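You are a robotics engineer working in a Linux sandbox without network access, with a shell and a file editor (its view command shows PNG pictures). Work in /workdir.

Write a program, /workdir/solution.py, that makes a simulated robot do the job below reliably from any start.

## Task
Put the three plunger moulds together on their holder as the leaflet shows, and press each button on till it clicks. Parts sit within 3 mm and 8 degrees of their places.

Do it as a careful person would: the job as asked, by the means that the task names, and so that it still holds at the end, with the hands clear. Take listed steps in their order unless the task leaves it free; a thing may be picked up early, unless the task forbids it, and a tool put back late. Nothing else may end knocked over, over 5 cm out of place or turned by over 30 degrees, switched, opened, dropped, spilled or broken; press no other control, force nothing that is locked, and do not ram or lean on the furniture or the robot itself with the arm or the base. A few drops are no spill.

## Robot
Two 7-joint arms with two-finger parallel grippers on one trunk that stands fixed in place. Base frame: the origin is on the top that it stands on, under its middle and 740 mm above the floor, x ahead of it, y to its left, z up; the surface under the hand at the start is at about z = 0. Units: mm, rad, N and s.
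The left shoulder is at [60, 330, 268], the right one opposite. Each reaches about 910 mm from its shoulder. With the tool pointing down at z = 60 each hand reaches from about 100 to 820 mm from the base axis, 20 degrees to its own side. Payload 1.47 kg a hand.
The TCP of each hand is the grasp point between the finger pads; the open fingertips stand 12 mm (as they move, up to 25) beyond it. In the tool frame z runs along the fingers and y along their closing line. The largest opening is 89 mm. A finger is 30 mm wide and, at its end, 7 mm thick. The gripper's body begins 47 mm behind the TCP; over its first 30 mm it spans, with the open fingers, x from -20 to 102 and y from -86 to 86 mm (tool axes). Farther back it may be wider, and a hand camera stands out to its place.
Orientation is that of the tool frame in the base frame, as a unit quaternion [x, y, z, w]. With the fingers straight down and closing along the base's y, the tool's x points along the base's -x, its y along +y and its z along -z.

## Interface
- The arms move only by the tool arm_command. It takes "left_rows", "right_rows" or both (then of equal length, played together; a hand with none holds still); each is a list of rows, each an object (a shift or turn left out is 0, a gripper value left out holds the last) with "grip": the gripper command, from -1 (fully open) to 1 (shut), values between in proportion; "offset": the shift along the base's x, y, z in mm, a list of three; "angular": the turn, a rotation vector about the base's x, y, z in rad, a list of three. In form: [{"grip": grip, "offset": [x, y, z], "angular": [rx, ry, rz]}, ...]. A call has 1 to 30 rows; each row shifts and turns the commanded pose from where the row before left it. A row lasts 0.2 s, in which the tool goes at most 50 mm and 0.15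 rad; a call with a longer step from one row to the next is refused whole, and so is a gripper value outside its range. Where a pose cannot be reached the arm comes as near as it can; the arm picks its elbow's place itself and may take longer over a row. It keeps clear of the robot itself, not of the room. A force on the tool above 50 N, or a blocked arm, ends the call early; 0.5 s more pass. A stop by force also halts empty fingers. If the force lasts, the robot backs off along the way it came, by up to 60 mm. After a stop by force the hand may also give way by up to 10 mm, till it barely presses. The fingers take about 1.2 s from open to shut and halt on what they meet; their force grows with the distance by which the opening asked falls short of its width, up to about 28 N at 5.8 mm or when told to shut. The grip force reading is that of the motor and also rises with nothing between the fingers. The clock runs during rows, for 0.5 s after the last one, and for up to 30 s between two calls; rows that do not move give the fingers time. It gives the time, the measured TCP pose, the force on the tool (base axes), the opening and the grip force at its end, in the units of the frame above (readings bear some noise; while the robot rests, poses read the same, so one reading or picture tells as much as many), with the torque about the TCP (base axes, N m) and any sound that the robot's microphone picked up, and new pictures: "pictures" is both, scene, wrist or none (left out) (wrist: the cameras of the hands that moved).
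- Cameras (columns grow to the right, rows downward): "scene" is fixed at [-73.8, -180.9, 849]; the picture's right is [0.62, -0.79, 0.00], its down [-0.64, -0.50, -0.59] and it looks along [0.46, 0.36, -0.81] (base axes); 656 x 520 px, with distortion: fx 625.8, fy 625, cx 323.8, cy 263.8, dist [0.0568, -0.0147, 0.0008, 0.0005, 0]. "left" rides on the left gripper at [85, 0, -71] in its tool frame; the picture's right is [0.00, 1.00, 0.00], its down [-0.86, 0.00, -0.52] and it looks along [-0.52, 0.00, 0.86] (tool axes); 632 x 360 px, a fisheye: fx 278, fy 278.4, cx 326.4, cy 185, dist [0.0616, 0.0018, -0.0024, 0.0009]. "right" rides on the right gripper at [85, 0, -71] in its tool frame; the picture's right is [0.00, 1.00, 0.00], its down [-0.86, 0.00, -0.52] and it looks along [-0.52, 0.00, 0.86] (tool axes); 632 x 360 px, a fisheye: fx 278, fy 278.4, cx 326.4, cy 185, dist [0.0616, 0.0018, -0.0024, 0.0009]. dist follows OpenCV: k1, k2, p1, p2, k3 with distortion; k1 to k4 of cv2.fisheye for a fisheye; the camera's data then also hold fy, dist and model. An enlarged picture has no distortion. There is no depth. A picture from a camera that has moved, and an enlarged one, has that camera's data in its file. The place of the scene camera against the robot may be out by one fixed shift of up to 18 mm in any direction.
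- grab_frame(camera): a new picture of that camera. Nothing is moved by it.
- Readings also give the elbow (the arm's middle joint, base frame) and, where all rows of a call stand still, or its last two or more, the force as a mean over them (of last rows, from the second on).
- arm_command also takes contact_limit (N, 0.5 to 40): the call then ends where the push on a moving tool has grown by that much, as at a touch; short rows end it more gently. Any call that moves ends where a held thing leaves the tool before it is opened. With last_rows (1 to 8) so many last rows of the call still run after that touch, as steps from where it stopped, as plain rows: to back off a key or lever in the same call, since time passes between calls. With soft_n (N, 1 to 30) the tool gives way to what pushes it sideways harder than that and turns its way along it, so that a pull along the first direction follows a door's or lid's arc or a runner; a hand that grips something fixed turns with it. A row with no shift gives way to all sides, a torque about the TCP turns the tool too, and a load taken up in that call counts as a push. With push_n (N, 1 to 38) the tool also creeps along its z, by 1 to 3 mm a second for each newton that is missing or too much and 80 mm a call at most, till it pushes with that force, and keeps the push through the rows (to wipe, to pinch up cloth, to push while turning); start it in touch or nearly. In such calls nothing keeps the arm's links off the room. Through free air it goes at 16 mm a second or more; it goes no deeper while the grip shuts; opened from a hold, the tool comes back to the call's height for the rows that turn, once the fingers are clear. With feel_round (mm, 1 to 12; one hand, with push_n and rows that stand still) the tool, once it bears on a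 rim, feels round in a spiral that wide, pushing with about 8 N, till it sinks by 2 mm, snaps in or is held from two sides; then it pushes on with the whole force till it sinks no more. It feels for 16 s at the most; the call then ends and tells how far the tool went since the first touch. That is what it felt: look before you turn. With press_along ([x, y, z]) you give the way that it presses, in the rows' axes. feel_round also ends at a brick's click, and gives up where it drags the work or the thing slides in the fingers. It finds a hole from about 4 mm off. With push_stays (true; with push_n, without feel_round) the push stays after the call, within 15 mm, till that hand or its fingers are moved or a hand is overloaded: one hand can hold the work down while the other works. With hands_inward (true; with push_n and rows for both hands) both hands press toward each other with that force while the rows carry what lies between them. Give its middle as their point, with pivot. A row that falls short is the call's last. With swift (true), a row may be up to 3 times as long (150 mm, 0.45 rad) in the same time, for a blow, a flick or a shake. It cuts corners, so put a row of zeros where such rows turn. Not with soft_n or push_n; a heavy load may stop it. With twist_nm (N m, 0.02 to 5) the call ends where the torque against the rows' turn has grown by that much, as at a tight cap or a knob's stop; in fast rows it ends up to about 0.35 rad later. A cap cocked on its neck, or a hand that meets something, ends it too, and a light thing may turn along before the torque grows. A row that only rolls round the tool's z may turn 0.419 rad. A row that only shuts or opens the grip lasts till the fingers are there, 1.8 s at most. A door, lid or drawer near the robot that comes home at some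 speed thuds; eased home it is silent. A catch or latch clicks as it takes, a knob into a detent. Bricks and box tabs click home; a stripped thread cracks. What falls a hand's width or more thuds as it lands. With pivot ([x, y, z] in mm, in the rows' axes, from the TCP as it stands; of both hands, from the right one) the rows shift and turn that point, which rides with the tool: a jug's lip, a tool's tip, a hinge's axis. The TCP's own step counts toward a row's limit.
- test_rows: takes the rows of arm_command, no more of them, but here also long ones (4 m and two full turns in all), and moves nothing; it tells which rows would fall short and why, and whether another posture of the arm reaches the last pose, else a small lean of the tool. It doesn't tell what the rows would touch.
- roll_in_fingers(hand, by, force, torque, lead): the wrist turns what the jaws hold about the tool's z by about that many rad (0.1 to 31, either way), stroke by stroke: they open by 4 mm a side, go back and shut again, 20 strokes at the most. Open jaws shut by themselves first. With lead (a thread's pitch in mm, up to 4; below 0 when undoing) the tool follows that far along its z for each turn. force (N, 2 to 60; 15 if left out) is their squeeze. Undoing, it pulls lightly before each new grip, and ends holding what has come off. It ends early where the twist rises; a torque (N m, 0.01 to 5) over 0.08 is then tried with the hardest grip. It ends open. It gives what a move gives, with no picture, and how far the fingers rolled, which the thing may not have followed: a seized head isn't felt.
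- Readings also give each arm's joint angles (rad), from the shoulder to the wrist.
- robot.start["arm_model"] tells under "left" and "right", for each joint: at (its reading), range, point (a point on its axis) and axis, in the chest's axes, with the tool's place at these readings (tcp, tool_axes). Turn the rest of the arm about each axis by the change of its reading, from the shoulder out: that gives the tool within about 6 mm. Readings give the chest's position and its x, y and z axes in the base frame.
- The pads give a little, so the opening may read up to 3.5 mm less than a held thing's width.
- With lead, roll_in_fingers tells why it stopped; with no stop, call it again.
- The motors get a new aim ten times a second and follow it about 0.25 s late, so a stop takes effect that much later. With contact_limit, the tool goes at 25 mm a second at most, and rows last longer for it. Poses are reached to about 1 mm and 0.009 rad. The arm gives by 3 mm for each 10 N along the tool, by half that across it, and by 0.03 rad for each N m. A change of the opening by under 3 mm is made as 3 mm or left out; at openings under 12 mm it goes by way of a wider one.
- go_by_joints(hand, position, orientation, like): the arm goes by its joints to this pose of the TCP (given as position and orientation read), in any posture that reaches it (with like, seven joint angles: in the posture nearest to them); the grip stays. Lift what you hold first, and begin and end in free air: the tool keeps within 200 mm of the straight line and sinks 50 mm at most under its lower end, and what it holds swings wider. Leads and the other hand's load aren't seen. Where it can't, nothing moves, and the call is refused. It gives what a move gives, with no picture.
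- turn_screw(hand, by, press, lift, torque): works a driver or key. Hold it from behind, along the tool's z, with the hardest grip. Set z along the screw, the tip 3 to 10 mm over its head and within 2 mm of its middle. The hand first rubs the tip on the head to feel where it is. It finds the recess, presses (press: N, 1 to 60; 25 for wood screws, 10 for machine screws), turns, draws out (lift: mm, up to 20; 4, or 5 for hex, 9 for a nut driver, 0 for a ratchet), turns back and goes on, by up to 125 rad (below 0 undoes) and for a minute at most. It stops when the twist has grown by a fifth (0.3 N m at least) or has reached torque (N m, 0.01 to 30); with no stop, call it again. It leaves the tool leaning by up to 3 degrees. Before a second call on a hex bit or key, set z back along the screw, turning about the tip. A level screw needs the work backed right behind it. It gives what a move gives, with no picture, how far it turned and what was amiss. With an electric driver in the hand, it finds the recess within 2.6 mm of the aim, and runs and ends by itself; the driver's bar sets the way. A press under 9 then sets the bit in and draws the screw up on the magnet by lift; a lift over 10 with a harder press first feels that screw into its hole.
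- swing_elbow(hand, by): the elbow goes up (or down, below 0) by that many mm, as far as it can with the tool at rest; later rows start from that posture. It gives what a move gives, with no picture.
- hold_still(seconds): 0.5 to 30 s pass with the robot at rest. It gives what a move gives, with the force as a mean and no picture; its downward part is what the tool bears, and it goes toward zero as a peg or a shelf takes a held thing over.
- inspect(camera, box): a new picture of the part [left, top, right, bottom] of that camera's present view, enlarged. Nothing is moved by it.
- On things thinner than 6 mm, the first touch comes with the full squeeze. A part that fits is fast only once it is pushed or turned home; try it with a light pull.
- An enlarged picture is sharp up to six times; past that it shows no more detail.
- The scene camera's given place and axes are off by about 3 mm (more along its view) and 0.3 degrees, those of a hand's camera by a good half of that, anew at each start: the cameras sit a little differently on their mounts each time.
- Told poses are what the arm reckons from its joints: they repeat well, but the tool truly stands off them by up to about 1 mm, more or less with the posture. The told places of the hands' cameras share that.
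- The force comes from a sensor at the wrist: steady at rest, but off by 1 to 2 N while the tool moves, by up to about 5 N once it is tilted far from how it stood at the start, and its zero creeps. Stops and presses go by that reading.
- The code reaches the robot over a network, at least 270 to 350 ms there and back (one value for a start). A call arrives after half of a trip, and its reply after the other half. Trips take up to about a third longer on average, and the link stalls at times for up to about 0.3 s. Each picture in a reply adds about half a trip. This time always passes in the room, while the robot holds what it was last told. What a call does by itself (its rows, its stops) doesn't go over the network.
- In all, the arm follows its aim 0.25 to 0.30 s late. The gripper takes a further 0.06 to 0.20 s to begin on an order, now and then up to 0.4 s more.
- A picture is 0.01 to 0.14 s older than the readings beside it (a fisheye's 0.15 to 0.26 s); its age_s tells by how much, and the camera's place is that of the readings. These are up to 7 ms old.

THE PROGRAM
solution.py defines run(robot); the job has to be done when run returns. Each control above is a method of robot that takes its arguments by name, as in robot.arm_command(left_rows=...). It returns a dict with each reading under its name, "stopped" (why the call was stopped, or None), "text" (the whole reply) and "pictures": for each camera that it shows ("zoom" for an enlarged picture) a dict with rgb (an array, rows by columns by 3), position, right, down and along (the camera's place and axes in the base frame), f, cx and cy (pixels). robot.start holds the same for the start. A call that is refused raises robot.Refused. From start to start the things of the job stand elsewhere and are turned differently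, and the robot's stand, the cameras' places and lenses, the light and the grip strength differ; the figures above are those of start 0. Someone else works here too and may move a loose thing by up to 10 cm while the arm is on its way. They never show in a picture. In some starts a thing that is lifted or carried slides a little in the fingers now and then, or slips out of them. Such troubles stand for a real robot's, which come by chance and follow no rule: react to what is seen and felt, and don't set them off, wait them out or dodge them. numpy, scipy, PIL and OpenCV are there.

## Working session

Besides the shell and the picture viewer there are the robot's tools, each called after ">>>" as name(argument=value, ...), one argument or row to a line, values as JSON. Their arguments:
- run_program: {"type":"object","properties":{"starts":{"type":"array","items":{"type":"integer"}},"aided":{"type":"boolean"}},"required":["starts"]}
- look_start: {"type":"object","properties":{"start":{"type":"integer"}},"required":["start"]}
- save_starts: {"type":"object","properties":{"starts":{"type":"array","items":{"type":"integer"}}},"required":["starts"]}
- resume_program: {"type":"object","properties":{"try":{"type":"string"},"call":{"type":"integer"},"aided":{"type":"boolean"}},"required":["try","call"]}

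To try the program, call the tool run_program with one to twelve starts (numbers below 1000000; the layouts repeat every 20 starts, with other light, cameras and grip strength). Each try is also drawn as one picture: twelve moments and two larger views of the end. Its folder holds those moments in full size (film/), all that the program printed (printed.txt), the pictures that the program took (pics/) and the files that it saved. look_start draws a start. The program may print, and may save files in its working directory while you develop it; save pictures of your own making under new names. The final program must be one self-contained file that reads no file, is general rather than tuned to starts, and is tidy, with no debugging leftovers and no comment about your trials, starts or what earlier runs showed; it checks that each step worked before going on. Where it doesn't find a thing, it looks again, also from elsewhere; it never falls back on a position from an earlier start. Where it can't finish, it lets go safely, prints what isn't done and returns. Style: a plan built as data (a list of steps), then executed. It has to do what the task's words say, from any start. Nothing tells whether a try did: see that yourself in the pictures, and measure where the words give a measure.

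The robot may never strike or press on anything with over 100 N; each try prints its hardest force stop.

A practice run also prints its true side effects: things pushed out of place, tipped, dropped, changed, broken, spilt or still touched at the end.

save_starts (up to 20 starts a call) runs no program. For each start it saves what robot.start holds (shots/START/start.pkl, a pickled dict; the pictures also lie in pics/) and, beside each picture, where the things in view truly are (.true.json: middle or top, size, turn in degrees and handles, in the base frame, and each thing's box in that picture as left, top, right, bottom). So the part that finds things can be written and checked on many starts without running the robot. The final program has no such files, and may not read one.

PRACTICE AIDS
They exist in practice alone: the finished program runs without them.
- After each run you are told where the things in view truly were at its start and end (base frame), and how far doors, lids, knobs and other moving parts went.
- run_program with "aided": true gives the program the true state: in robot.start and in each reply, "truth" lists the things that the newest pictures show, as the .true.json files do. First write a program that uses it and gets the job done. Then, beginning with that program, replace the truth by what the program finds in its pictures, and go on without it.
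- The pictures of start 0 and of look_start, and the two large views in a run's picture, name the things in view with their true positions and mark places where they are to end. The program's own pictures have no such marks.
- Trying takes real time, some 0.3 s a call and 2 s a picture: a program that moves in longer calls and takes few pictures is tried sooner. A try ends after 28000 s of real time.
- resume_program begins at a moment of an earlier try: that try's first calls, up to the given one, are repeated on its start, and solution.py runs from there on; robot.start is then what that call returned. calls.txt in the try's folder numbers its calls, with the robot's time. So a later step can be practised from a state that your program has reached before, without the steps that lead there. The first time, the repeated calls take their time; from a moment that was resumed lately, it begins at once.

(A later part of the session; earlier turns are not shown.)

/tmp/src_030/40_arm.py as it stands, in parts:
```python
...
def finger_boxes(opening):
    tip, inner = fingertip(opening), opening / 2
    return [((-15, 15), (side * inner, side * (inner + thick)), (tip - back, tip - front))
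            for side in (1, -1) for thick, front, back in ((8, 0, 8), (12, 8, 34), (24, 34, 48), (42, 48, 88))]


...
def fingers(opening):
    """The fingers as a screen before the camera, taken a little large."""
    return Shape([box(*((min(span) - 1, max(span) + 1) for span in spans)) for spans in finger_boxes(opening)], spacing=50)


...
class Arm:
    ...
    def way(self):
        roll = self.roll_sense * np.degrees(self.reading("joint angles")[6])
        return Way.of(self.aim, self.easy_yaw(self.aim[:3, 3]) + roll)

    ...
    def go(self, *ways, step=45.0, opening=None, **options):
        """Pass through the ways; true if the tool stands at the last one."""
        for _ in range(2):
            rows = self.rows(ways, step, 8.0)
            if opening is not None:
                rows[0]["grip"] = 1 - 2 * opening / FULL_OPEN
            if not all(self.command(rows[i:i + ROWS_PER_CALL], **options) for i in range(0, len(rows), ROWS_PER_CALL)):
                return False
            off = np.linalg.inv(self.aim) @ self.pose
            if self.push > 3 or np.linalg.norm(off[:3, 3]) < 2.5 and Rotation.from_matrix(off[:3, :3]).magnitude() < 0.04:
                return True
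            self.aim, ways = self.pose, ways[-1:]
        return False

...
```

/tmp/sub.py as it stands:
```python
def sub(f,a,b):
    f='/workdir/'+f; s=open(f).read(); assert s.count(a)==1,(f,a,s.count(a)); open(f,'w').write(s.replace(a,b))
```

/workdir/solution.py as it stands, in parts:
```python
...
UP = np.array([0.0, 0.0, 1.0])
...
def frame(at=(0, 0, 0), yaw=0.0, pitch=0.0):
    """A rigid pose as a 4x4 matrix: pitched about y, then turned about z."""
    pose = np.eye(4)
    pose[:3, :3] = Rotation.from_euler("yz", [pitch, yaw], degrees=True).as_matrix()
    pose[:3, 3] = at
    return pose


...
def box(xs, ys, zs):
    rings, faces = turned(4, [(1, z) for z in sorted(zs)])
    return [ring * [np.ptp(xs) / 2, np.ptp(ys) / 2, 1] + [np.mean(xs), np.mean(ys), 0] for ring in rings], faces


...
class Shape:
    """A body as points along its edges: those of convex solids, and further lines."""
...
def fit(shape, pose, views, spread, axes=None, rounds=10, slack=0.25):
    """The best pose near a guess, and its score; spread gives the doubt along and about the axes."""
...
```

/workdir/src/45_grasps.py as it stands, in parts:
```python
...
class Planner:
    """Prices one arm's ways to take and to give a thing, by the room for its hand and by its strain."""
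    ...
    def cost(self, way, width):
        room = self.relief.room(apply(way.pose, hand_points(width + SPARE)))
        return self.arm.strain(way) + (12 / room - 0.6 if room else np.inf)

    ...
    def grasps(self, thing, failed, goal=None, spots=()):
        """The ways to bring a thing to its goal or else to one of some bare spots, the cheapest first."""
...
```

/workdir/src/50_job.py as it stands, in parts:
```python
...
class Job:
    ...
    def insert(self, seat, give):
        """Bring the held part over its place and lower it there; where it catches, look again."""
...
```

```bash
cd /workdir && sed -n 860,1287p solution.py
```

```text
                ways = {slide: grip_on(thing, easy + wrap(yaw - easy), pitch, slide, width) for slide in SLIDES}
                price, way = min(((self.cost(way, width) + bool(slide), way) for slide, way in ways.items()), key=itemgetter(0))
                hidden = self.relief.depth(np.linspace(apply(way.pose, LENS), thing.middle, 25)[:18], 4) > -4
                failures = sum(np.linalg.norm(other.at - way.at) < 25 and abs(other.yaw - way.yaw) < 20 for other in failed)
                price += (thing.upright * max(pitch, -2 * pitch) / 15 + abs(way.yaw - self.arm.way.yaw) / 400
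                          + 3 * hidden + 2 * failures)
                if price < 16:
                    yield price, width, way

    def gives(self, held, width, goal):
        """The ways to set a held thing on its goal, as (price, way)."""
        ways = [way_onto(goal, held, yaw) for yaw in self.yaws_at(goal[:3, 3])]
        return [(self.cost(way, width), way) for way in ways]

    def set_downs(self, held, width, spots):
        """The ways to set a held thing on the table, as nearly upright as the hand allows, as (price, way)."""
        pitch = min(range(-25, 71, 5), key=lambda pitch: held.moved(Way(np.zeros(3), 0, pitch).pose).lean)
        level = Way(np.zeros(3), 0, pitch).pose
        thing, hand = held.moved(level), apply(level, hand_points(width + SPARE))
        height = max(1 - thing.points[:, 2].min(), 2 - hand[:, 2].min())
        price = thing.lean / 8 + (height + thing.points[:, 2].min()) / 8
        ways = [Way(np.array([*spot, height]) - apply(frame(yaw=yaw), thing.middle * [1, 1, 0]), yaw, pitch)
                for spot in spots for yaw in self.yaws_at(spot)]
        return [(price + self.cost(way, width), way) for way in ways]

    def grasps(self, thing, failed, goal=None, spots=()):
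        """The ways to bring a thing to its goal or else to one of some bare spots, the cheapest first."""
        found = []
        for price, width, take in self.takes(thing, failed):
            held = thing.moved(np.linalg.inv(take.pose))
            gives = self.set_downs(held, width, spots) if goal is None else self.gives(held, width, goal)
            grasps = [Grasp(price + extra + abs(give.yaw - take.yaw) / 200, width, take, give, goal is None)
                      for extra, give in gives]
            found += sorted(grasps, key=lambda grasp: grasp.price)[:1 if thing.upright else 3]
        return sorted((grasp for grasp in found if grasp.price < 25), key=lambda grasp: grasp.price)


# ---------------------------------------------------------------- the job

LOOKOUTS = [(380, 290, -90), (300, 110, -90), (380, -60, -90), (300, -200, -90),        # x, y from the holder, yaw
            (380, -260, -270), (300, -110, -270), (380, 60, -270), (300, 210, -270)]


class Setback(Exception):
    """Something did not go as meant; the step can be begun anew."""


class Job:
    def __init__(self, robot):
        self.arms = {name: Arm(robot, name) for name in ("left", "right")}
        self.arm = self.arms["left"]
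        self.holder = self.clutter = None
        self.surveys, self.charted = 0, False
        self.held, self.width = None, 0.0   # the part in the fingers, with its pose in the tool frame
        self.loose, self.placed = [], {}
        self.offered, self.clicked = set(), set()
        self.letdowns = []                  # places where a part was thought to be but was not got
        self.failed = []                    # ways in which a part could not be taken

    # moving about

    def engage(self, name):
        """Make one arm the working one, with the other out of its way."""
        self.park(self.arms["left" if name == "right" else "right"])
        self.arm = self.arms[name]
        return self.arm

    def park(self, arm):
        """Take an arm aside from the work, held out so far that its elbow stays over its shoulder."""
        side = np.sign(arm.base[1])
        aside = -30 if self.holder is None else np.clip(side * (self.holder[1, 3] - arm.base[1]) + 600, -50, 280)
        at = np.array([*(arm.base + [np.sqrt(430 ** 2 - aside ** 2), side * aside]), 340])
        if np.linalg.norm(arm.way.at - at) > 20:
            self.soar(arm, Way(at, arm.easy_yaw(at)))

    @staticmethod
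    def soar(arm, way, **options):
        """Take an empty hand to a way high over the table."""
        start = arm.way.at_height(max(arm.way.at[2], way.at[2]))
        arm.go(*steps_out(start), *steps_out(way)[::-1], **options)

    def relief(self, without=None):
        others = [thing for thing in [*self.loose, *self.placed.values()] if thing.likely and thing is not without]
        return Relief(self.clutter * ~footprint([without] if without else []), self.holder, others)

    def follow(self, ways, **options):
        if not ways or not self.arm.go(*ways, **options):
            raise Setback(ways and self.arm.reply["stopped"] or "the way is blocked")

    def approach(self, way, opening):
        """The route for the empty hand to a way."""
        return route(self.relief(), self.arm.way, way, hand_points(opening))

    def stand_over(self, seat, opening):
        """Bring an empty hand over a seat, upright."""
        at = self.goal(BUTTON, seat)[:3, 3]
        for name in self.arms:
            arm = self.engage(name)
            for off in np.roll([0, 45, -45], self.surveys):
                ways = self.approach(Way(at, arm.easy_yaw(at) + off).with_tips_at(ABOVE_ALL, opening), opening)
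                if ways and arm.can_go(ways, opening):
                    return self.follow(ways, opening=opening)
        raise Setback(f"the {seat.name} seat is out of reach")

    # looking

    def look_around(self, middle, lookouts):
        """Wide pictures of the table about a y, from other places than the last time."""
        arm, views, shift = self.engage("left"), [], (-20, 0, 30)[self.surveys % 3]
        for x, y, yaw in lookouts:
            at = np.array([x + shift, middle + y + shift, 230.0])
            self.soar(arm, Way(at, np.clip(yaw, arm.easy_yaw(at) - 120, arm.easy_yaw(at) + 120)), opening=FULL_OPEN)
            views.append(Overview(arm.picture(), [arm.screen()]))
        return views

    def view_of(self, points, *before):
        """A close-up by the working hand, in which the given things may hide others."""
        return View(self.arm.close_up(points), [self.arm.screen(), *((one.kind.shape, one.pose) for one in before)])

    def goal(self, kind, seat):
        return self.holder @ frame([seat.offset, 0, kind.level])

    def sight_goal(self, kind, seat, held):
        """Where a part belongs, by what it rests on as the working hand's camera shows that now."""
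        goal = self.goal(kind, seat)
        base = self.placed.get((CUPS[seat], seat), self.placed.get((STAMPS[seat], seat)))
        others = [thing for thing in [held, *self.placed.values()] if thing is not base]
        if base is None:
            around = apply(goal, [[x, y, 0] for x in (-70, 70) for y in (-50, 50)])
            pose, score = fit(HOLDER, self.holder, [self.view_of(around, *others)], [1, 1, 1, 0, 0, 0.3], goal)
            return pose @ frame([seat.offset, 0, kind.level]) if score > 0.25 else goal
        guess = frame([*base.pose[:2, 3], self.goal(base.kind, seat)[2, 3]], bearing(base.pose[:3, 0]))
        view = self.view_of(base.points, *others)
        pose, score = fit(base.kind.shape, guess, [view], [1.2, 1.2, 0.7, 0, 0, 2 * bool(base.kind.pattern)])
        if score < 0.6 * base.kind.convincing and view.shows(base.points).mean() > 0.6:
            raise Setback(f"the {base.kind.name} is no longer in its place")
        return (pose if score > base.kind.convincing else guess) @ frame((kind.level - base.kind.level) * UP)

    def check_place(self, kind, seat):
        """Whether a part is at its place. It counts as placed if it sits right, and as loose if askew."""
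        self.placed.pop((kind, seat), None)
        goal = self.goal(kind, seat)
        view = self.view_of(apply(goal, kind.shape.points), *self.placed.values())
        spread = [1.5, 1.5, 2, 2, 2, kind.pattern / 24]
        turns = (0, 90, 180, 270) if kind is SPRING else (0,)
        thing = Thing(kind, *max((fit(kind.shape, goal @ frame(yaw=turn), [view], spread, rounds=14) for turn in turns),
                                 key=itemgetter(1)), sure=True)
        if thing.score < kind.convincing:
            return False
        off = np.linalg.inv(goal) @ thing.pose
        turned_by = abs(wrap(bearing(off[:3, 0]), kind.period)) if kind.period else 0
        if np.linalg.norm(off[:2, 3]) > 6 or abs(off[2, 3]) > 3.5 or max(tilt(off), turned_by) > 7:
            self.loose.append(thing)
        else:
            self.placed[kind, seat] = thing
        return True

    def review(self, seat):
        """Look how far a mould is really built, from the top down."""
        kinds = [kind for kind in (BUTTON, SPRING, CUPS[seat], STAMPS[seat]) if (kind, seat) in self.offered]
        if kinds:
            self.stand_over(seat, 60)
        for kind in kinds:
            if self.check_place(kind, seat):
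                break

    # fetching a part

    def find(self, kind):
        def rank(thing):
            letdowns = sum(np.linalg.norm((thing.middle - place)[:2]) < 15 for place in self.letdowns)
            astray = max(0, np.linalg.norm(thing.middle - self.holder[:3, 3]) - 330) / 300
            return thing.sure + 0.2 * (thing.kind is kind) + thing.score - 0.3 * letdowns - astray

        alike = [thing for thing in self.loose if thing.kind is kind or thing.kind.colour == kind.colour and not thing.sure]
        if not alike:
            raise Setback(f"no {kind.name} is to be seen")
        return max(alike, key=rank)

    def examine(self, thing):
        """Make sure from close by of what a thing is, and whether it stands, lies or is propped on another."""
        kinds, at = [kind for kind in KINDS if kind.colour == thing.kind.colour], thing.middle
        seen = standing = recognise(kinds, at, [self.view_of(thing.points, *self.placed.values())])
        if seen.score < 1.5 * seen.kind.convincing:
            reach = max(0.9 * thing.kind.shape.height, 22)
            around = [[at[0] + x, at[1] + y, 10] for x in (-reach, reach) for y in (-reach, reach)]
            views = [self.view_of(around, *self.placed.values())]
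            seen = max(standing, recognise(kinds, at, views, toppled=True), key=Thing.merit)
            if not seen.convincing and seen.kind in CUPS.values():
                pose, score = fit(seen.kind.shape, frame(4 * UP) @ standing.pose, views, [4, 4, 5, 14, 14, 10], rounds=20)
                seen = Thing(seen.kind, pose, 0.8 * score)      # so free a fit flatters
        if not seen.convincing:
            self.letdowns.append(at)
            raise Setback(f"there is no {thing.kind.name} where one was seen")
        thing.kind, thing.pose, thing.sure = seen.kind, seen.pose, True

    def routed(self, grasps, relief):
        """Those of some grasps that have a clear route to the thing and on from there, with these routes."""
        for grasp in grasps[:150]:
            opening = grasp.width + SPARE
            there = self.approach(grasp.take.with_tips_at(ABOVE_ALL, opening), opening)
            onward = route(relief, grasp.take, grasp.give.with_tips_at(ABOVE_ALL, opening), hand_points(opening))
            if there and onward:
                yield grasp, there, onward

    def choose_grasp(self, thing, goal):
        """The best grasp that an arm can carry out: for the goal, or failing that for a bare spot."""
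        relief = self.relief(without=thing)
        for target in [goal, None] if thing.upright else [None]:
            spots = relief.bare_spots(self.holder[:3, 3]) if target is None else []
            offers = {name: Planner(arm, relief).grasps(thing, self.failed, target, spots) for name, arm in self.arms.items()}
            prices = {name: grasps[0].price + 2 * (name == "right") + (name != self.arm.name)
                      for name, grasps in offers.items() if grasps}
            for name in sorted(prices, key=prices.get):
                arm = self.engage(name)
                for grasp, there, onward in islice(self.routed(offers[name], relief), 24):
                    if arm.can_go([*there, grasp.take, *onward, grasp.give], grasp.width + SPARE):
                        return grasp, there
        self.letdowns.append(thing.middle)
        raise Setback(f"there is no clear way to take the {thing.kind.name}")

    def fetch(self, kind, goal):
        """Take up a part of a kind, after a close look at it."""
        for _ in range(8):
            thing = self.find(kind)
            grasp, there = self.choose_grasp(thing, goal)
            self.failed.append(grasp.take)
            self.follow(there, opening=grasp.width + SPARE)
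            if thing.sure:
                self.pick(thing, grasp)
            else:
                self.examine(thing)
            self.failed.pop()
            if self.held:
                return grasp
        raise Setback(f"no {kind.name} could be taken")

    def pick(self, thing, grasp):
        """Go down around a thing and close the fingers, unless a last look calls for a new aim."""
        arm, kind = self.arm, thing.kind
        self.follow([grasp.take.with_tips_at(thing.points[:, 2].max() + 12, grasp.width + SPARE)], step=25)
        arm.go(grasp.take, step=5, contact_limit=6)
        if np.linalg.norm(arm.pose[:3, 3] - grasp.take.at) > 4:
            raise Setback(f"the fingers did not get down around the {kind.name}")
        meant, view = thing.middle, self.view_of(thing.points, *self.placed.values())
        spread = [2, 2, 1, 0, 0, kind.pattern / 24 if thing.upright else 3]
        thing.pose, thing.score = fit(kind.shape, thing.pose, [view], spread)
        if not thing.convincing:
            raise Setback(f"the {kind.name} has moved")
        if np.linalg.norm((thing.middle - meant)[:2]) > 3:
            return arm.lift_clear()
        arm.set_jaws(0)
        self.held, self.width = thing.moved(np.linalg.inv(arm.pose)), grasp.width
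        self.held.pose[1, 3] -= 0.7 * apply(self.held.pose, UP * (kind.hold + 5))[1]
        self.check_grip()
        self.loose.remove(thing)
        self.clutter *= ~footprint([thing])

    # putting it down

    def check_grip(self):
        if not self.arm.laden or abs(self.arm.reading("grip_width") - self.width) > 4:
            raise Setback(f"the fingers have no proper hold of the {self.held.kind.name}")

    def carry(self, way):
        """Bring the held part to a way, the last stretch gently from above."""
        load = np.vstack([hand_points(self.width), self.held.points])
        self.follow(route(self.relief(), self.arm.way, way.shifted(8 * UP), load, clearance=16), step=25)
        self.arm.go(way, step=4, contact_limit=4)

    def sight_held(self):
        """Learn how the part lies in the fingers now; gives it as it stands in the room."""
        arm, kind = self.arm, self.held.kind
        thing = self.held.moved(arm.pose)
        view, axes = self.view_of(thing.points), frame(apply(thing.pose, UP * (kind.hold + 10)), arm.way.yaw)
        for doubt in (1, 2, 3):
            spread = [2 * doubt, 0.7, 2.5 * doubt, 0, doubt ** 2, kind.pattern / 24 * doubt]
            pose, score = fit(kind.shape, thing.pose, [view], spread, axes, rounds=14)
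            if score > kind.convincing:
                self.held.pose = np.linalg.inv(arm.pose) @ pose
                return Thing(kind, pose)
        raise Setback(f"the {kind.name} lies badly in the fingers")

    def insert(self, seat, give):
        """Bring the held part over its place and lower it there; where it catches, look again."""
        arm, kind = self.arm, self.held.kind
        lift = UP * (kind.entry - kind.level + 8)
        self.carry(give.shifted(lift))
        self.check_grip()
        self.offered.add((kind, seat))
        for _ in range(3):
            goal = self.sight_goal(kind, seat, self.sight_held())
            give = way_onto(goal, self.held, arm.way.yaw)
            arm.go(give.shifted(lift))
            arm.heard = ""
            arm.go(give.shifted(UP * (3 if kind is BUTTON else 1.2)), step=4, contact_limit=6)
            self.check_grip()
            if arm.pose[2, 3] < give.at[2] + 6:
                return
            arm.go(give.shifted(lift), step=10)
        raise Setback(f"the {kind.name} catches on its way in")

    def release(self):
        """Open the fingers and lift them clear."""
        self.arm.set_jaws(min(max(self.arm.reading("grip_width"), self.width) + 12, FULL_OPEN))
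        self.held = None
        self.arm.lift_clear()

    def set_aside(self):
        """Set the held part on a bare spot; if none can be reached, on whatever lies below."""
        arm, relief = self.arm, self.relief()
        ways = Planner(arm, relief).set_downs(self.held, self.width, relief.bare_spots(self.holder[:3, 3]))
        for price, way in sorted(ways, key=lambda one: one[0] + abs(one[1].yaw - arm.way.yaw) / 200)[:20]:
            there = route(relief, arm.way, way.shifted(40 * UP), hand_points(self.width))
            if price < np.inf and there and arm.can_go([*there, way], self.width):
                with suppress(Setback):
                    return self.carry(way)
            if not arm.laden:
                return
        arm.go(arm.way.with_tips_at(2, self.width), step=5, contact_limit=3)

    # the steps of the plan

    def survey(self):
        """Learn where the holder and the loose parts are, and how far the moulds are built."""
        self.surveys += 1
        if self.holder is None:
            middle = (300, 190, 80)[self.surveys % 3]
            self.holder = Chart(self.look_around(middle, [one for one in LOOKOUTS if abs(one[1]) < 150])).holder()
        if self.holder is None:
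            raise Setback("the holder is not to be seen")
        chart = Chart(self.look_around(self.holder[1, 3], LOOKOUTS))
        if not self.offered:
            self.holder = chart.holder()
        if self.holder is None:
            raise Setback("the holder is not to be seen")
        self.loose = chart.things(self.holder)
        self.clutter = chart.clutter(self.holder, [thing for thing in self.loose if thing.likely])
        for seat in SEATS:
            self.review(seat)
        self.charted = True

    def mount(self, kind, seat):
        grasp = self.fetch(kind, self.goal(kind, seat))
        if grasp.aside:
            self.carry(grasp.give)
            self.release()
            raise Setback(f"the {kind.name} had to be set down anew first")
        self.insert(seat, grasp.give)
        if kind is BUTTON:
            if not self.arm.snapped:
                self.arm.press(most=11)
            self.clicked = self.clicked | {seat} if self.arm.snapped else self.clicked - {seat}
        self.release()
        self.check_place(kind, seat)
        if not self.is_mounted(kind, seat):
            raise Setback(f"the {kind.name} does not sit right")

    def click(self, seat):
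        """Press a button on with the shut fingers."""
        self.stand_over(seat, 0)
        arm, top = self.arm, apply(self.placed[BUTTON, seat].pose, UP * BUTTON.shape.height)
        arm.go(arm.way._replace(at=top).with_tips_at(top[2] + 5, 0), step=5)
        arm.press(most=28)
        arm.lift_clear()
        if not arm.snapped:
            raise Setback("no click was heard")
        self.clicked.add(seat)

    def is_charted(self):
        return self.charted

    def is_mounted(self, kind, seat):
        return (kind, seat) in self.placed

    def has_clicked(self, seat):
        return seat in self.clicked

    def let_go(self):
        """After a setback: free the hand, and no longer trust what was seen."""
        if self.held and self.arm.laden:
            self.set_aside()
        if self.held:
            self.release()
        self.arm.lift_clear()
        self.charted = False

    def withdraw(self):
        for arm in self.arms.values():
            self.park(arm)


# ---------------------------------------------------------------- the plan

ATTEMPTS = 8
Step = namedtuple("Step", "what do is_done arguments")


def make_plan():
    """The leaflet's steps in its order."""
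    def mount(what, kind, seat):
        return Step(what.format(seat.name), Job.mount, Job.is_mounted, (kind, seat))

    plan = [Step("find the holder and the parts", Job.survey, Job.is_charted, ())]
    plan += [mount("set the {} stamp in its seat", STAMPS[seat], seat) for seat in SEATS]
    plan += [mount("put the {} cup over its stamp", CUPS[seat], seat) for seat in SEATS]
    plan += [mount("put a spring on the {} mould", SPRING, seat) for seat in SEATS]
    for seat in SEATS:
        plan += [mount("put a button on the {} mould", BUTTON, seat),
                 Step(f"press the {seat.name} mould's button till it clicks", Job.click, Job.has_clicked, (seat,))]
    return plan


def run(robot):
    """Always do the first step that is not done, until none is left or one has failed too often."""
    job, plan, failures = Job(robot), make_plan(), Counter()
    while left := [step for step in plan if not step.is_done(job, *step.arguments)]:
        step = left[0]
        if failures[step] == ATTEMPTS:
            break
        try:
            step.do(job, *step.arguments)
        except (Setback, robot.Refused) as setback:
            print(f"To {step.what}: {setback}.")
            failures[step] += 1
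            job.let_go()
    job.withdraw()
    print("Not done: " + "; ".join(step.what for step in left) + "." if left else "All three moulds are together.")
```

```bash
cd /workdir && cp solution.py /tmp/solution_before_wrap.py && cp -r src /tmp/src_040 && cat > /tmp/wrap.py <<'EOF'
import sys; sys.path.insert(0,'/tmp')
from sub import sub
sub('src/40_arm.py', '''    return Shape([box(*((min(span) - 1, max(span) + 1) for span in spans)) for spans in finger_boxes(opening)], spacing=50)
''', '''    boxes = [box(*((min(span) - 1, max(span) + 1) for span in spans)) for spans in finger_boxes(opening)]
    return Shape(boxes, spacing=50)
''')
sub('src/40_arm.py', '''            if self.push > 3 or np.linalg.norm(off[:3, 3]) < 2.5 and Rotation.from_matrix(off[:3, :3]).magnitude() < 0.04:
                return True
''', '''            there = np.linalg.norm(off[:3, 3]) < 2.5 and Rotation.from_matrix(off[:3, :3]).magnitude() < 0.04
            if there or self.push > 3:
                return True
''')
sub('src/45_grasps.py', '''                price, way = min(((self.cost(way, width) + bool(slide), way) for slide, way in ways.items()), key=itemgetter(0))
''', '''                price, way = min(((self.cost(way, width) + bool(slide), way) for slide, way in ways.items()),
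                                 key=itemgetter(0))
''')
sub('src/45_grasps.py', '''                failures = sum(np.linalg.norm(other.at - way.at) < 25 and abs(other.yaw - way.yaw) < 20 for other in failed)
''', '''                failures = sum(np.linalg.norm(other.at - way.at) < 25 and abs(other.yaw - way.yaw) < 20
                               for other in failed)
''')
sub('src/50_job.py', '''        alike = [thing for thing in self.loose if thing.kind is kind or thing.kind.colour == kind.colour and not thing.sure]
''', '''        alike = [thing for thing in self.loose
                 if thing.kind is kind or thing.kind.colour == kind.colour and not thing.sure]
''')
sub('src/50_job.py', '''                pose, score = fit(seen.kind.shape, frame(4 * UP) @ standing.pose, views, [4, 4, 5, 14, 14, 10], rounds=20)
''', '''                propped = frame(4 * UP) @ standing.pose
                pose, score = fit(seen.kind.shape, propped, views, [4, 4, 5, 14, 14, 10], rounds=20)
''')
sub('src/50_job.py', '''            offers = {name: Planner(arm, relief).grasps(thing, self.failed, target, spots) for name, arm in self.arms.items()}
''', '''            offers = {name: Planner(arm, relief).grasps(thing, self.failed, target, spots)
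                      for name, arm in self.arms.items()}
''')
EOF
python /tmp/wrap.py && ./build.sh && python dev/smoke.py 2>&1 | tail -5; ./build.sh final && awk 'length>120 {print FILENAME": "FNR": "length}' solution.py; diff /tmp/solution_before_wrap.py solution.py; grep -n "open(\|pickle\|truth" solution.py; md5sum solution.py
```

```text
1375 solution.py
calls 150
1294 solution.py
599c599,600
<     return Shape([box(*((min(span) - 1, max(span) + 1) for span in spans)) for spans in finger_boxes(opening)], spacing=50)
---
>     boxes = [box(*((min(span) - 1, max(span) + 1) for span in spans)) for spans in finger_boxes(opening)]
>     return Shape(boxes, spacing=50)
736c737,738
<             if self.push > 3 or np.linalg.norm(off[:3, 3]) < 2.5 and Rotation.from_matrix(off[:3, :3]).magnitude() < 0.04:
---
>             there = np.linalg.norm(off[:3, 3]) < 2.5 and Rotation.from_matrix(off[:3, :3]).magnitude() < 0.04
>             if there or self.push > 3:
861c863,864
<                 price, way = min(((self.cost(way, width) + bool(slide), way) for slide, way in ways.items()), key=itemgetter(0))
---
>                 price, way = min(((self.cost(way, width) + bool(slide), way) for slide, way in ways.items()),
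>                                  key=itemgetter(0))
863c866,867
<                 failures = sum(np.linalg.norm(other.at - way.at) < 25 and abs(other.yaw - way.yaw) < 20 for other in failed)
---
>                 failures = sum(np.linalg.norm(other.at - way.at) < 25 and abs(other.yaw - way.yaw) < 20
>                                for other in failed)
1034c1038,1039
<         alike = [thing for thing in self.loose if thing.kind is kind or thing.kind.colour == kind.colour and not thing.sure]
---
>         alike = [thing for thing in self.loose
>                  if thing.kind is kind or thing.kind.colour == kind.colour and not thing.sure]
1049c1054,1055
<                 pose, score = fit(seen.kind.shape, frame(4 * UP) @ standing.pose, views, [4, 4, 5, 14, 14, 10], rounds=20)
---
>                 propped = frame(4 * UP) @ standing.pose
>                 pose, score = fit(seen.kind.shape, propped, views, [4, 4, 5, 14, 14, 10], rounds=20)
1070c1076,1077
<             offers = {name: Planner(arm, relief).grasps(thing, self.failed, target, spots) for name, arm in self.arms.items()}
---
>             offers = {name: Planner(arm, relief).grasps(thing, self.failed, target, spots)
>                       for name, arm in self.arms.items()}
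56f5f7468af76b84079c58488c26ef66  solution.py
```

>>> run_program(
  starts=[2000,2001,2002,2003,2004,2005,2006,2007,2008,2009],
  aided=false,
)

```text
start 2000: the program ran to its end; ended at 467 s after 271 calls; force stops 0; side effects: none; picture: runs/037_start2000/film.png
truly, at the start (base frame, mm): round stamp middle [340.0, 365.0, 32.0], turned -35.0 degrees; round mould cup middle [431.0, 3.0, 15.0], turned 162.0 degrees; mould spring middle [69.0, 226.0, 10.0], turned -170.0 degrees; square stamp middle [459.0, 303.0, 32.0], turned -176.0 degrees; square mould cup middle [234.0, 36.0, 15.0], turned -37.0 degrees; mould spring middle [287.0, 143.0, 10.0], turned -127.0 degrees; hexagon stamp middle [159.0, 63.0, 32.0], turned 14.0 degrees; hexagon mould cup middle [413.0, 204.0, 15.0], turned 88.0 degrees; mould spring middle [69.0, 86.0, 10.0], turned 9.0 degrees; mould button middle [435.0, 103.0, 8.0], turned -148.0 degrees; mould button middle [263.0, 193.0, 8.0], turned -81.0 degrees; mould button middle [316.0, -27.0, 8.0], turned -133.0 degrees; leaflet middle [622.0, 140.0, 133.0], turned -90.0 degrees; press barrel middle [433.0, -240.0, 44.0], turned -90.0 degrees; press die middle [343.0, -190.0, 4.0], turned -90.0 degrees; press die middle [258.0, -190.0, 4.0], turned -90.0 degrees
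truly, at the end (base frame, mm): round stamp middle [342.0, 216.0, 42.0], turned -28.0 degrees; round mould cup middle [342.0, 215.0, 30.0], turned 155.0 degrees; mould spring middle [343.0, 216.0, 55.0], turned 168.0 degrees; square stamp middle [342.0, 140.0, 42.0], turned 180.0 degrees; square mould cup middle [342.0, 139.0, 30.0], turned -90.0 degrees; mould spring middle [342.0, 63.0, 55.0], turned -108.0 degrees; hexagon stamp middle [342.0, 64.0, 42.0], turned 30.0 degrees; hexagon mould cup middle [342.0, 64.0, 30.0], turned 31.0 degrees; mould spring middle [342.0, 139.0, 55.0], turned 17.0 degrees; mould button middle [342.0, 64.0, 74.0], turned -146.0 degrees; mould button middle [342.0, 216.0, 74.0], turned -28.0 degrees; mould button middle [342.0, 140.0, 74.0], turned -137.0 degrees; leaflet middle [622.0, -390.0, 133.0], turned -90.0 degrees; press piston middle [338.0, -505.0, 35.0], turned -90.0 degrees; press barrel middle [433.0, -240.0, 44.0], turned -90.0 degrees; press die middle [343.0, -265.0, 4.0], turned -90.0 degrees
All three moulds are together.

start 2001: the program ran to its end; ended at 628 s after 392 calls; force stops 0; side effects: none; picture: runs/037_start2001/film.png
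truly, at the start (base frame, mm): round stamp middle [411.0, 297.0, 32.0], turned 0.0 degrees; round mould cup middle [75.0, 56.0, 15.0], turned 10.0 degrees; mould spring middle [436.0, 16.0, 10.0], turned -1.0 degrees; square stamp middle [96.0, 228.0, 32.0], turned 161.0 degrees; square mould cup middle [158.0, 132.0, 15.0], turned -52.0 degrees; mould spring middle [446.0, -122.0, 10.0], turned -154.0 degrees; hexagon stamp middle [435.0, 226.0, 32.0], turned -96.0 degrees; hexagon mould cup middle [496.0, -55.0, 15.0], turned -25.0 degrees; mould spring middle [205.0, 74.0, 10.0], turned -149.0 degrees; mould button middle [420.0, 393.0, 8.0], turned -31.0 degrees; mould button middle [404.0, 112.0, 8.0], turned -91.0 degrees; mould button middle [241.0, 124.0, 8.0], turned 70.0 degrees; leaflet middle [603.0, 211.0, 133.0], turned -91.0 degrees; press die middle [343.0, -190.0, 4.0], turned -90.0 degrees; press barrel middle [433.0, -240.0, 44.0], turned -90.0 degrees; press die middle [258.0, -190.0, 4.0], turned -90.0 degrees
truly, at the end (base frame, mm): round stamp middle [343.0, 216.0, 42.0], turned 7.0 degrees; round mould cup middle [342.0, 216.0, 30.0], turned 2.0 degrees; mould spring middle [343.0, 216.0, 55.0], turned 2.0 degrees; square stamp middle [344.0, 141.0, 42.0], turned 180.0 degrees; square mould cup middle [344.0, 141.0, 30.0], turned 0.0 degrees; mould spring middle [344.0, 142.0, 55.0], turned -154.0 degrees; hexagon stamp middle [343.0, 64.0, 42.0], turned -90.0 degrees; hexagon mould cup middle [343.0, 64.0, 30.0], turned -30.0 degrees; mould spring middle [343.0, 64.0, 55.0], turned -158.0 degrees; mould button middle [344.0, 141.0, 74.0], turned -35.0 degrees; mould button middle [343.0, 64.0, 74.0], turned -89.0 degrees; mould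 button middle [343.0, 216.0, 74.0], turned 79.0 degrees; leaflet middle [622.0, -390.0, 133.0], turned -90.0 degrees; press piston middle [338.0, -505.0, 35.0], turned -90.0 degrees; press barrel middle [433.0, -240.0, 44.0], turned -90.0 degrees; press die middle [343.0, -265.0, 4.0], turned -90.0 degrees
To put a spring on the square mould: stopped in row 10 (left hand): the held thing left the tool; the commanded pose is now the measured one.
To put a spring on the hexagon mould: the spring had to be set down anew first.
All three moulds are together.

start 2002: the program ran to its end; ended at 450 s after 264 calls; force stops 0; side effects: none; picture: runs/037_start2002/film.png
truly, at the start (base frame, mm): round stamp middle [410.0, 32.0, 32.0], turned 78.0 degrees; round mould cup middle [261.0, -102.0, 15.0], turned 163.0 degrees; mould spring middle [182.0, 116.0, 10.0], turned 5.0 degrees; square stamp middle [439.0, 98.0, 32.0], turned 84.0 degrees; square mould cup middle [234.0, 87.0, 15.0], turned 110.0 degrees; mould spring middle [334.0, 223.0, 10.0], turned -122.0 degrees; hexagon stamp middle [281.0, 240.0, 32.0], turned -158.0 degrees; hexagon mould cup middle [220.0, -40.0, 15.0], turned -83.0 degrees; mould spring middle [340.0, 262.0, 10.0], turned -71.0 degrees; mould button middle [393.0, 181.0, 8.0], turned 59.0 degrees; mould button middle [470.0, -47.0, 8.0], turned 70.0 degrees; mould button middle [484.0, -242.0, 8.0], turned 124.0 degrees; leaflet middle [624.0, 31.0, 133.0], turned -90.0 degrees; press barrel middle [433.0, -340.0, 44.0], turned -90.0 degrees; press die middle [343.0, -290.0, 4.0], turned -90.0 degrees; press die middle [258.0, -290.0, 4.0], turned -90.0 degrees
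truly, at the end (base frame, mm): round stamp middle [343.0, 116.0, 42.0], turned 83.0 degrees; round mould cup middle [343.0, 115.0, 30.0], turned 167.0 degrees; mould spring middle [343.0, 41.0, 55.0], turned 45.0 degrees; square stamp middle [343.0, 40.0, 42.0], turned 90.0 degrees; square mould cup middle [343.0, 40.0, 30.0], turned 90.0 degrees; mould spring middle [343.0, -36.0, 55.0], turned -116.0 degrees; hexagon stamp middle [343.0, -36.0, 42.0], turned -150.0 degrees; hexagon mould cup middle [344.0, -36.0, 30.0], turned -90.0 degrees; mould spring middle [343.0, 116.0, 55.0], turned -57.0 degrees; mould button middle [343.0, 40.0, 74.0], turned 43.0 degrees; mould button middle [343.0, 116.0, 74.0], turned 92.0 degrees; mould button middle [343.0, -36.0, 74.0], turned 131.0 degrees; leaflet middle [622.0, -490.0, 133.0], turned -90.0 degrees; press piston middle [338.0, -605.0, 35.0], turned -90.0 degrees; press barrel middle [433.0, -340.0, 44.0], turned -90.0 degrees; press die middle [343.0, -365.0, 4.0], turned -90.0 degrees
All three moulds are together.

start 2003: the program ran to its end; ended at 437 s after 266 calls; force stops 0; side effects: none; picture: runs/037_start2003/film.png
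truly, at the start (base frame, mm): round stamp middle [443.0, -54.0, 32.0], turned -28.0 degrees; round mould cup middle [225.0, -18.0, 15.0], turned 93.0 degrees; mould spring middle [343.0, -123.0, 10.0], turned -143.0 degrees; square stamp middle [469.0, 125.0, 32.0], turned 81.0 degrees; square mould cup middle [133.0, 21.0, 15.0], turned -133.0 degrees; mould spring middle [280.0, -11.0, 10.0], turned -126.0 degrees; hexagon stamp middle [271.0, 169.0, 32.0], turned 99.0 degrees; hexagon mould cup middle [443.0, -204.0, 15.0], turned -171.0 degrees; mould spring middle [205.0, 97.0, 10.0], turned -178.0 degrees; mould button middle [238.0, -136.0, 8.0], turned 152.0 degrees; mould button middle [352.0, -181.0, 8.0], turned -121.0 degrees; mould button middle [410.0, 215.0, 8.0], turned -89.0 degrees; press die middle [343.0, -290.0, 4.0], turned -90.0 degrees; press barrel middle [433.0, -340.0, 44.0], turned -90.0 degrees; leaflet middle [621.0, 18.0, 133.0], turned -91.0 degrees; press die middle [258.0, -290.0, 4.0], turned -90.0 degrees
truly, at the end (base frame, mm): round stamp middle [343.0, 116.0, 42.0], turned -20.0 degrees; round mould cup middle [344.0, 117.0, 30.0], turned 114.0 degrees; mould spring middle [344.0, 117.0, 55.0], turned -121.0 degrees; square stamp middle [343.0, 41.0, 42.0], turned 91.0 degrees; square mould cup middle [344.0, 41.0, 30.0], turned 90.0 degrees; mould spring middle [343.0, -37.0, 55.0], turned -41.0 degrees; hexagon stamp middle [343.0, -36.0, 42.0], turned 91.0 degrees; hexagon mould cup middle [343.0, -36.0, 30.0], turned -150.0 degrees; mould spring middle [344.0, 41.0, 55.0], turned 179.0 degrees; mould button middle [343.0, -36.0, 74.0], turned 146.0 degrees; mould button middle [343.0, 116.0, 74.0], turned -113.0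 degrees; mould button middle [343.0, 41.0, 74.0], turned -100.0 degrees; leaflet middle [622.0, -490.0, 133.0], turned -90.0 degrees; press piston middle [338.0, -605.0, 35.0], turned -90.0 degrees; press barrel middle [433.0, -340.0, 44.0], turned -90.0 degrees; press die middle [343.0, -365.0, 4.0], turned -90.0 degrees
All three moulds are together.

start 2004: the program ran to its end; ended at 449 s after 270 calls; force stops 0; side effects: none; picture: runs/037_start2004/film.png
truly, at the start (base frame, mm): round stamp middle [172.0, 42.0, 32.0], turned -52.0 degrees; round mould cup middle [356.0, -129.0, 15.0], turned 115.0 degrees; mould spring middle [424.0, 74.0, 10.0], turned 176.0 degrees; square stamp middle [295.0, 259.0, 32.0], turned -96.0 degrees; square mould cup middle [153.0, -200.0, 15.0], turned 72.0 degrees; mould spring middle [146.0, 104.0, 10.0], turned -9.0 degrees; hexagon stamp middle [109.0, 46.0, 32.0], turned 117.0 degrees; hexagon mould cup middle [215.0, 158.0, 15.0], turned -153.0 degrees; mould spring middle [144.0, -25.0, 10.0], turned 44.0 degrees; mould button middle [434.0, 116.0, 8.0], turned 128.0 degrees; mould button middle [374.0, 22.0, 8.0], turned -141.0 degrees; mould button middle [155.0, -123.0, 8.0], turned -157.0 degrees; leaflet middle [572.0, 40.0, 133.0], turned -90.0 degrees; press barrel middle [383.0, -340.0, 44.0], turned -90.0 degrees; press die middle [293.0, -290.0, 4.0], turned -90.0 degrees
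truly, at the end (base frame, mm): round stamp middle [293.0, 115.0, 42.0], turned -51.0 degrees; round mould cup middle [293.0, 115.0, 30.0], turned 118.0 degrees; mould spring middle [293.0, 115.0, 55.0], turned 171.0 degrees; square stamp middle [293.0, 40.0, 42.0], turned -90.0 degrees; square mould cup middle [293.0, 39.0, 30.0], turned 180.0 degrees; mould spring middle [293.0, 39.0, 55.0], turned 38.0 degrees; hexagon stamp middle [292.0, -36.0, 42.0], turned 90.0 degrees; hexagon mould cup middle [292.0, -36.0, 30.0], turned -90.0 degrees; mould spring middle [292.0, -36.0, 55.0], turned 35.0 degrees; mould button middle [293.0, 40.0, 74.0], turned 151.0 degrees; mould button middle [293.0, 115.0, 74.0], turned -139.0 degrees; mould button middle [292.0, -36.0, 74.0], turned -155.0 degrees; leaflet middle [572.0, -490.0, 133.0], turned -90.0 degrees; press piston middle [288.0, -605.0, 35.0], turned -90.0 degrees; press barrel middle [383.0, -340.0, 44.0], turned -90.0 degrees; press die middle [293.0, -365.0, 4.0], turned -90.0 degrees
All three moulds are together.

start 2005: the program ran to its end; ended at 477 s after 289 calls; force stops 0; side effects: none; picture: runs/037_start2005/film.png
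truly, at the start (base frame, mm): round stamp middle [421.0, 129.0, 32.0], turned -99.0 degrees; round mould cup middle [250.0, 107.0, 15.0], turned 65.0 degrees; mould spring middle [425.0, -63.0, 10.0], turned -88.0 degrees; square stamp middle [400.0, 233.0, 32.0], turned -66.0 degrees; square mould cup middle [147.0, 79.0, 15.0], turned 58.0 degrees; mould spring middle [473.0, 147.0, 10.0], turned -103.0 degrees; hexagon stamp middle [180.0, 266.0, 32.0], turned 146.0 degrees; hexagon mould cup middle [218.0, -95.0, 15.0], turned -56.0 degrees; mould spring middle [320.0, 296.0, 10.0], turned 120.0 degrees; mould button middle [394.0, -142.0, 8.0], turned -94.0 degrees; mould button middle [407.0, -17.0, 8.0], turned -30.0 degrees; mould button middle [271.0, -9.0, 8.0], turned -108.0 degrees; leaflet middle [615.0, 35.0, 133.0], turned -90.0 degrees; press barrel middle [433.0, -340.0, 44.0], turned -90.0 degrees; press die middle [343.0, -290.0, 4.0], turned -90.0 degrees; press die middle [258.0, -290.0, 4.0], turned -90.0 degrees
truly, at the end (base frame, mm): round stamp middle [343.0, 115.0, 42.0], turned -90.0 degrees; round mould cup middle [344.0, 115.0, 30.0], turned 58.0 degrees; mould spring middle [343.0, 114.0, 55.0], turned -83.0 degrees; square stamp middle [344.0, 40.0, 42.0], turned -90.0 degrees; square mould cup middle [344.0, 39.0, 30.0], turned 0.0 degrees; mould spring middle [343.0, -37.0, 55.0], turned -90.0 degrees; hexagon stamp middle [343.0, -36.0, 42.0], turned 149.0 degrees; hexagon mould cup middle [343.0, -37.0, 30.0], turned -30.0 degrees; mould spring middle [344.0, 39.0, 55.0], turned 109.0 degrees; mould button middle [343.0, 115.0, 74.0], turned -85.0 degrees; mould button middle [344.0, 40.0, 74.0], turned -30.0 degrees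; mould button middle [343.0, -36.0, 74.0], turned -71.0 degrees; leaflet middle [622.0, -490.0, 133.0], turned -90.0 degrees; press piston middle [338.0, -605.0, 35.0], turned -90.0 degrees; press barrel middle [433.0, -340.0, 44.0], turned -90.0 degrees; press die middle [343.0, -365.0, 4.0], turned -90.0 degrees
All three moulds are together.

start 2006: the program ran to its end; ended at 599 s after 345 calls; force stops 0; side effects: none; picture: runs/037_start2006/film.png
truly, at the start (base frame, mm): round stamp middle [423.0, 135.0, 32.0], turned -39.0 degrees; round mould cup middle [180.0, 25.0, 15.0], turned -74.0 degrees; mould spring middle [422.0, 59.0, 10.0], turned 109.0 degrees; square stamp middle [379.0, 308.0, 32.0], turned -101.0 degrees; square mould cup middle [446.0, -214.0, 15.0], turned 136.0 degrees; mould spring middle [366.0, -72.0, 10.0], turned 122.0 degrees; hexagon stamp middle [242.0, 16.0, 32.0], turned -164.0 degrees; hexagon mould cup middle [138.0, -96.0, 15.0], turned -111.0 degrees; mould spring middle [239.0, -56.0, 10.0], turned -142.0 degrees; mould button middle [293.0, 357.0, 8.0], turned 80.0 degrees; mould button middle [340.0, 248.0, 8.0], turned -115.0 degrees; mould button middle [415.0, 198.0, 8.0], turned 59.0 degrees; leaflet middle [621.0, 76.0, 133.0], turned -90.0 degrees; press die middle [343.0, -240.0, 4.0], turned -90.0 degrees; press barrel middle [433.0, -290.0, 44.0], turned -90.0 degrees
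truly, at the end (base frame, mm): round stamp middle [342.0, 166.0, 42.0], turned -39.0 degrees; round mould cup middle [343.0, 167.0, 30.0], turned -74.0 degrees; mould spring middle [344.0, 14.0, 55.0], turned 141.0 degrees; square stamp middle [343.0, 90.0, 42.0], turned -89.0 degrees; square mould cup middle [342.0, 90.0, 30.0], turned 0.0 degrees; mould spring middle [342.0, 89.0, 55.0], turned 119.0 degrees; hexagon stamp middle [343.0, 14.0, 42.0], turned -150.0 degrees; hexagon mould cup middle [343.0, 14.0, 30.0], turned -151.0 degrees; mould spring middle [343.0, 167.0, 55.0], turned -145.0 degrees; mould button middle [342.0, 166.0, 74.0], turned 81.0 degrees; mould button middle [343.0, 14.0, 74.0], turned -177.0 degrees; mould button middle [343.0, 90.0, 74.0], turned 50.0 degrees; leaflet middle [622.0, -440.0, 133.0], turned -90.0 degrees; press piston middle [338.0, -555.0, 35.0], turned -90.0 degrees; press barrel middle [433.0, -290.0, 44.0], turned -90.0 degrees; press die middle [343.0, -315.0, 4.0], turned -90.0 degrees
To put a spring on the square mould: stopped in row 4 (left hand): the held thing left the tool; the commanded pose is now the measured one.
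To put a spring on the hexagon mould: the spring had to be set down anew first.
All three moulds are together.

start 2007: the program ran to its end; ended at 599 s after 359 calls; force stops 0; side effects: none; picture: runs/037_start2007/film.png
truly, at the start (base frame, mm): round stamp middle [328.0, 253.0, 32.0], turned -12.0 degrees; round mould cup middle [262.0, 138.0, 15.0], turned -135.0 degrees; mould spring middle [270.0, 194.0, 10.0], turned 164.0 degrees; square stamp middle [417.0, 95.0, 32.0], turned -7.0 degrees; square mould cup middle [244.0, -141.0, 15.0], turned -76.0 degrees; mould spring middle [199.0, 245.0, 10.0], turned -49.0 degrees; hexagon stamp middle [246.0, 18.0, 32.0], turned -100.0 degrees; hexagon mould cup middle [435.0, -9.0, 15.0], turned -150.0 degrees; mould spring middle [430.0, 324.0, 10.0], turned 33.0 degrees; mould button middle [397.0, -276.0, 8.0], turned -42.0 degrees; mould button middle [177.0, 151.0, 8.0], turned 26.0 degrees; mould button middle [93.0, -149.0, 8.0], turned 12.0 degrees; leaflet middle [618.0, -44.0, 133.0], turned -90.0 degrees; press barrel middle [433.0, -340.0, 44.0], turned -90.0 degrees; press die middle [343.0, -290.0, 4.0], turned -90.0 degrees; press die middle [258.0, -290.0, 4.0], turned -90.0 degrees
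truly, at the end (base frame, mm): round stamp middle [344.0, 116.0, 42.0], turned -4.0 degrees; round mould cup middle [344.0, 116.0, 30.0], turned -127.0 degrees; mould spring middle [344.0, -36.0, 55.0], turned 81.0 degrees; square stamp middle [344.0, 40.0, 42.0], turned 0.0 degrees; square mould cup middle [344.0, 39.0, 30.0], turned -90.0 degrees; mould spring middle [344.0, 116.0, 55.0], turned -54.0 degrees; hexagon stamp middle [343.0, -36.0, 42.0], turned -91.0 degrees; hexagon mould cup middle [344.0, -36.0, 30.0], turned -151.0 degrees; mould spring middle [345.0, 39.0, 55.0], turned 34.0 degrees; mould button middle [344.0, 116.0, 74.0], turned 40.0 degrees; mould button middle [344.0, 40.0, 74.0], turned 28.0 degrees; mould button middle [343.0, -36.0, 74.0], turned 17.0 degrees; leaflet middle [622.0, -490.0, 133.0], turned -90.0 degrees; press piston middle [338.0, -605.0, 35.0], turned -90.0 degrees; press barrel middle [433.0, -340.0, 44.0], turned -90.0 degrees; press die middle [343.0, -365.0, 4.0], turned -90.0 degrees
To put the square cup over its stamp: stopped in row 6 (left hand): the held thing left the tool; the commanded pose is now the measured one.
To put the square cup over its stamp: the square cup had to be set down anew first.
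All three moulds are together.

start 2008: the program ran to its end; ended at 502 s after 346 calls; force stops 0; side effects: none; picture: runs/037_start2008/film.png
truly, at the start (base frame, mm): round stamp middle [456.0, 304.0, 32.0], turned -97.0 degrees; round mould cup middle [281.0, 165.0, 15.0], turned -76.0 degrees; mould spring middle [339.0, 540.0, 10.0], turned 147.0 degrees; square stamp middle [145.0, 573.0, 32.0], turned 66.0 degrees; square mould cup middle [118.0, 196.0, 15.0], turned 108.0 degrees; mould spring middle [293.0, 488.0, 10.0], turned 160.0 degrees; hexagon stamp middle [457.0, 416.0, 32.0], turned -149.0 degrees; hexagon mould cup middle [200.0, 469.0, 15.0], turned -66.0 degrees; mould spring middle [201.0, 384.0, 10.0], turned 24.0 degrees; mould button middle [472.0, 194.0, 8.0], turned -110.0 degrees; mould button middle [228.0, 227.0, 8.0], turned -10.0 degrees; mould button middle [156.0, 105.0, 8.0], turned -139.0 degrees; press barrel middle [433.0, -40.0, 44.0], turned -90.0 degrees; press die middle [343.0, 10.0, 4.0], turned -90.0 degrees; press die middle [343.0, -65.0, 4.0], turned -90.0 degrees; press die middle [258.0, 10.0, 4.0], turned -90.0 degrees
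truly, at the end (base frame, mm): round stamp middle [342.0, 417.0, 42.0], turned -95.0 degrees; round mould cup middle [342.0, 416.0, 30.0], turned -76.0 degrees; mould spring middle [342.0, 266.0, 55.0], turned 152.0 degrees; square stamp middle [343.0, 341.0, 42.0], turned 0.0 degrees; square mould cup middle [343.0, 341.0, 30.0], turned -180.0 degrees; mould spring middle [342.0, 417.0, 55.0], turned 146.0 degrees; hexagon stamp middle [343.0, 265.0, 42.0], turned -150.0 degrees; hexagon mould cup middle [342.0, 265.0, 30.0], turned -150.0 degrees; mould spring middle [343.0, 341.0, 55.0], turned 48.0 degrees; mould button middle [343.0, 341.0, 74.0], turned -48.0 degrees; mould button middle [342.0, 417.0, 74.0], turned -8.0 degrees; mould button middle [343.0, 265.0, 74.0], turned -122.0 degrees; leaflet middle [622.0, -190.0, 133.0], turned -90.0 degrees; press piston middle [338.0, -305.0, 35.0], turned -90.0 degrees; press barrel middle [433.0, -40.0, 44.0], turned -90.0 degrees; leaflet middle [613.0, 370.0, 133.0], turned -89.0 degrees
All three moulds are together.

start 2009: the program ran to its end; ended at 447 s after 265 calls; force stops 0; side effects: none; picture: runs/037_start2009/film.png
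truly, at the start (base frame, mm): round stamp middle [249.0, 268.0, 32.0], turned -92.0 degrees; round mould cup middle [242.0, -81.0, 15.0], turned -141.0 degrees; mould spring middle [363.0, 110.0, 10.0], turned -14.0 degrees; square stamp middle [190.0, 36.0, 32.0], turned 141.0 degrees; square mould cup middle [324.0, -135.0, 15.0], turned 155.0 degrees; mould spring middle [159.0, 93.0, 10.0], turned 71.0 degrees; hexagon stamp middle [369.0, 208.0, 32.0], turned -49.0 degrees; hexagon mould cup middle [378.0, -67.0, 15.0], turned -90.0 degrees; mould spring middle [404.0, 150.0, 10.0], turned 90.0 degrees; mould button middle [385.0, -193.0, 8.0], turned 8.0 degrees; mould button middle [237.0, -157.0, 8.0], turned 132.0 degrees; mould button middle [367.0, 61.0, 8.0], turned 44.0 degrees; leaflet middle [572.0, 90.0, 133.0], turned -90.0 degrees; press barrel middle [383.0, -290.0, 44.0], turned -90.0 degrees; press die middle [293.0, -240.0, 4.0], turned -90.0 degrees; press die middle [293.0, -315.0, 4.0], turned -90.0 degrees
truly, at the end (base frame, mm): round stamp middle [293.0, 166.0, 42.0], turned -98.0 degrees; round mould cup middle [294.0, 165.0, 30.0], turned -147.0 degrees; mould spring middle [292.0, 89.0, 55.0], turned -6.0 degrees; square stamp middle [292.0, 90.0, 42.0], turned 180.0 degrees; square mould cup middle [292.0, 89.0, 30.0], turned 180.0 degrees; mould spring middle [294.0, 165.0, 55.0], turned 82.0 degrees; hexagon stamp middle [293.0, 14.0, 42.0], turned -31.0 degrees; hexagon mould cup middle [293.0, 14.0, 30.0], turned -91.0 degrees; mould spring middle [293.0, 14.0, 55.0], turned 94.0 degrees; mould button middle [293.0, 166.0, 74.0], turned 17.0 degrees; mould button middle [292.0, 90.0, 74.0], turned 132.0 degrees; mould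 button middle [293.0, 14.0, 74.0], turned 36.0 degrees; leaflet middle [572.0, -440.0, 133.0], turned -90.0 degrees; press piston middle [288.0, -555.0, 35.0], turned -90.0 degrees; press barrel middle [383.0, -290.0, 44.0], turned -90.0 degrees; press die middle [293.0, -315.0, 4.0], turned -90.0 degrees
All three moulds are together.
```

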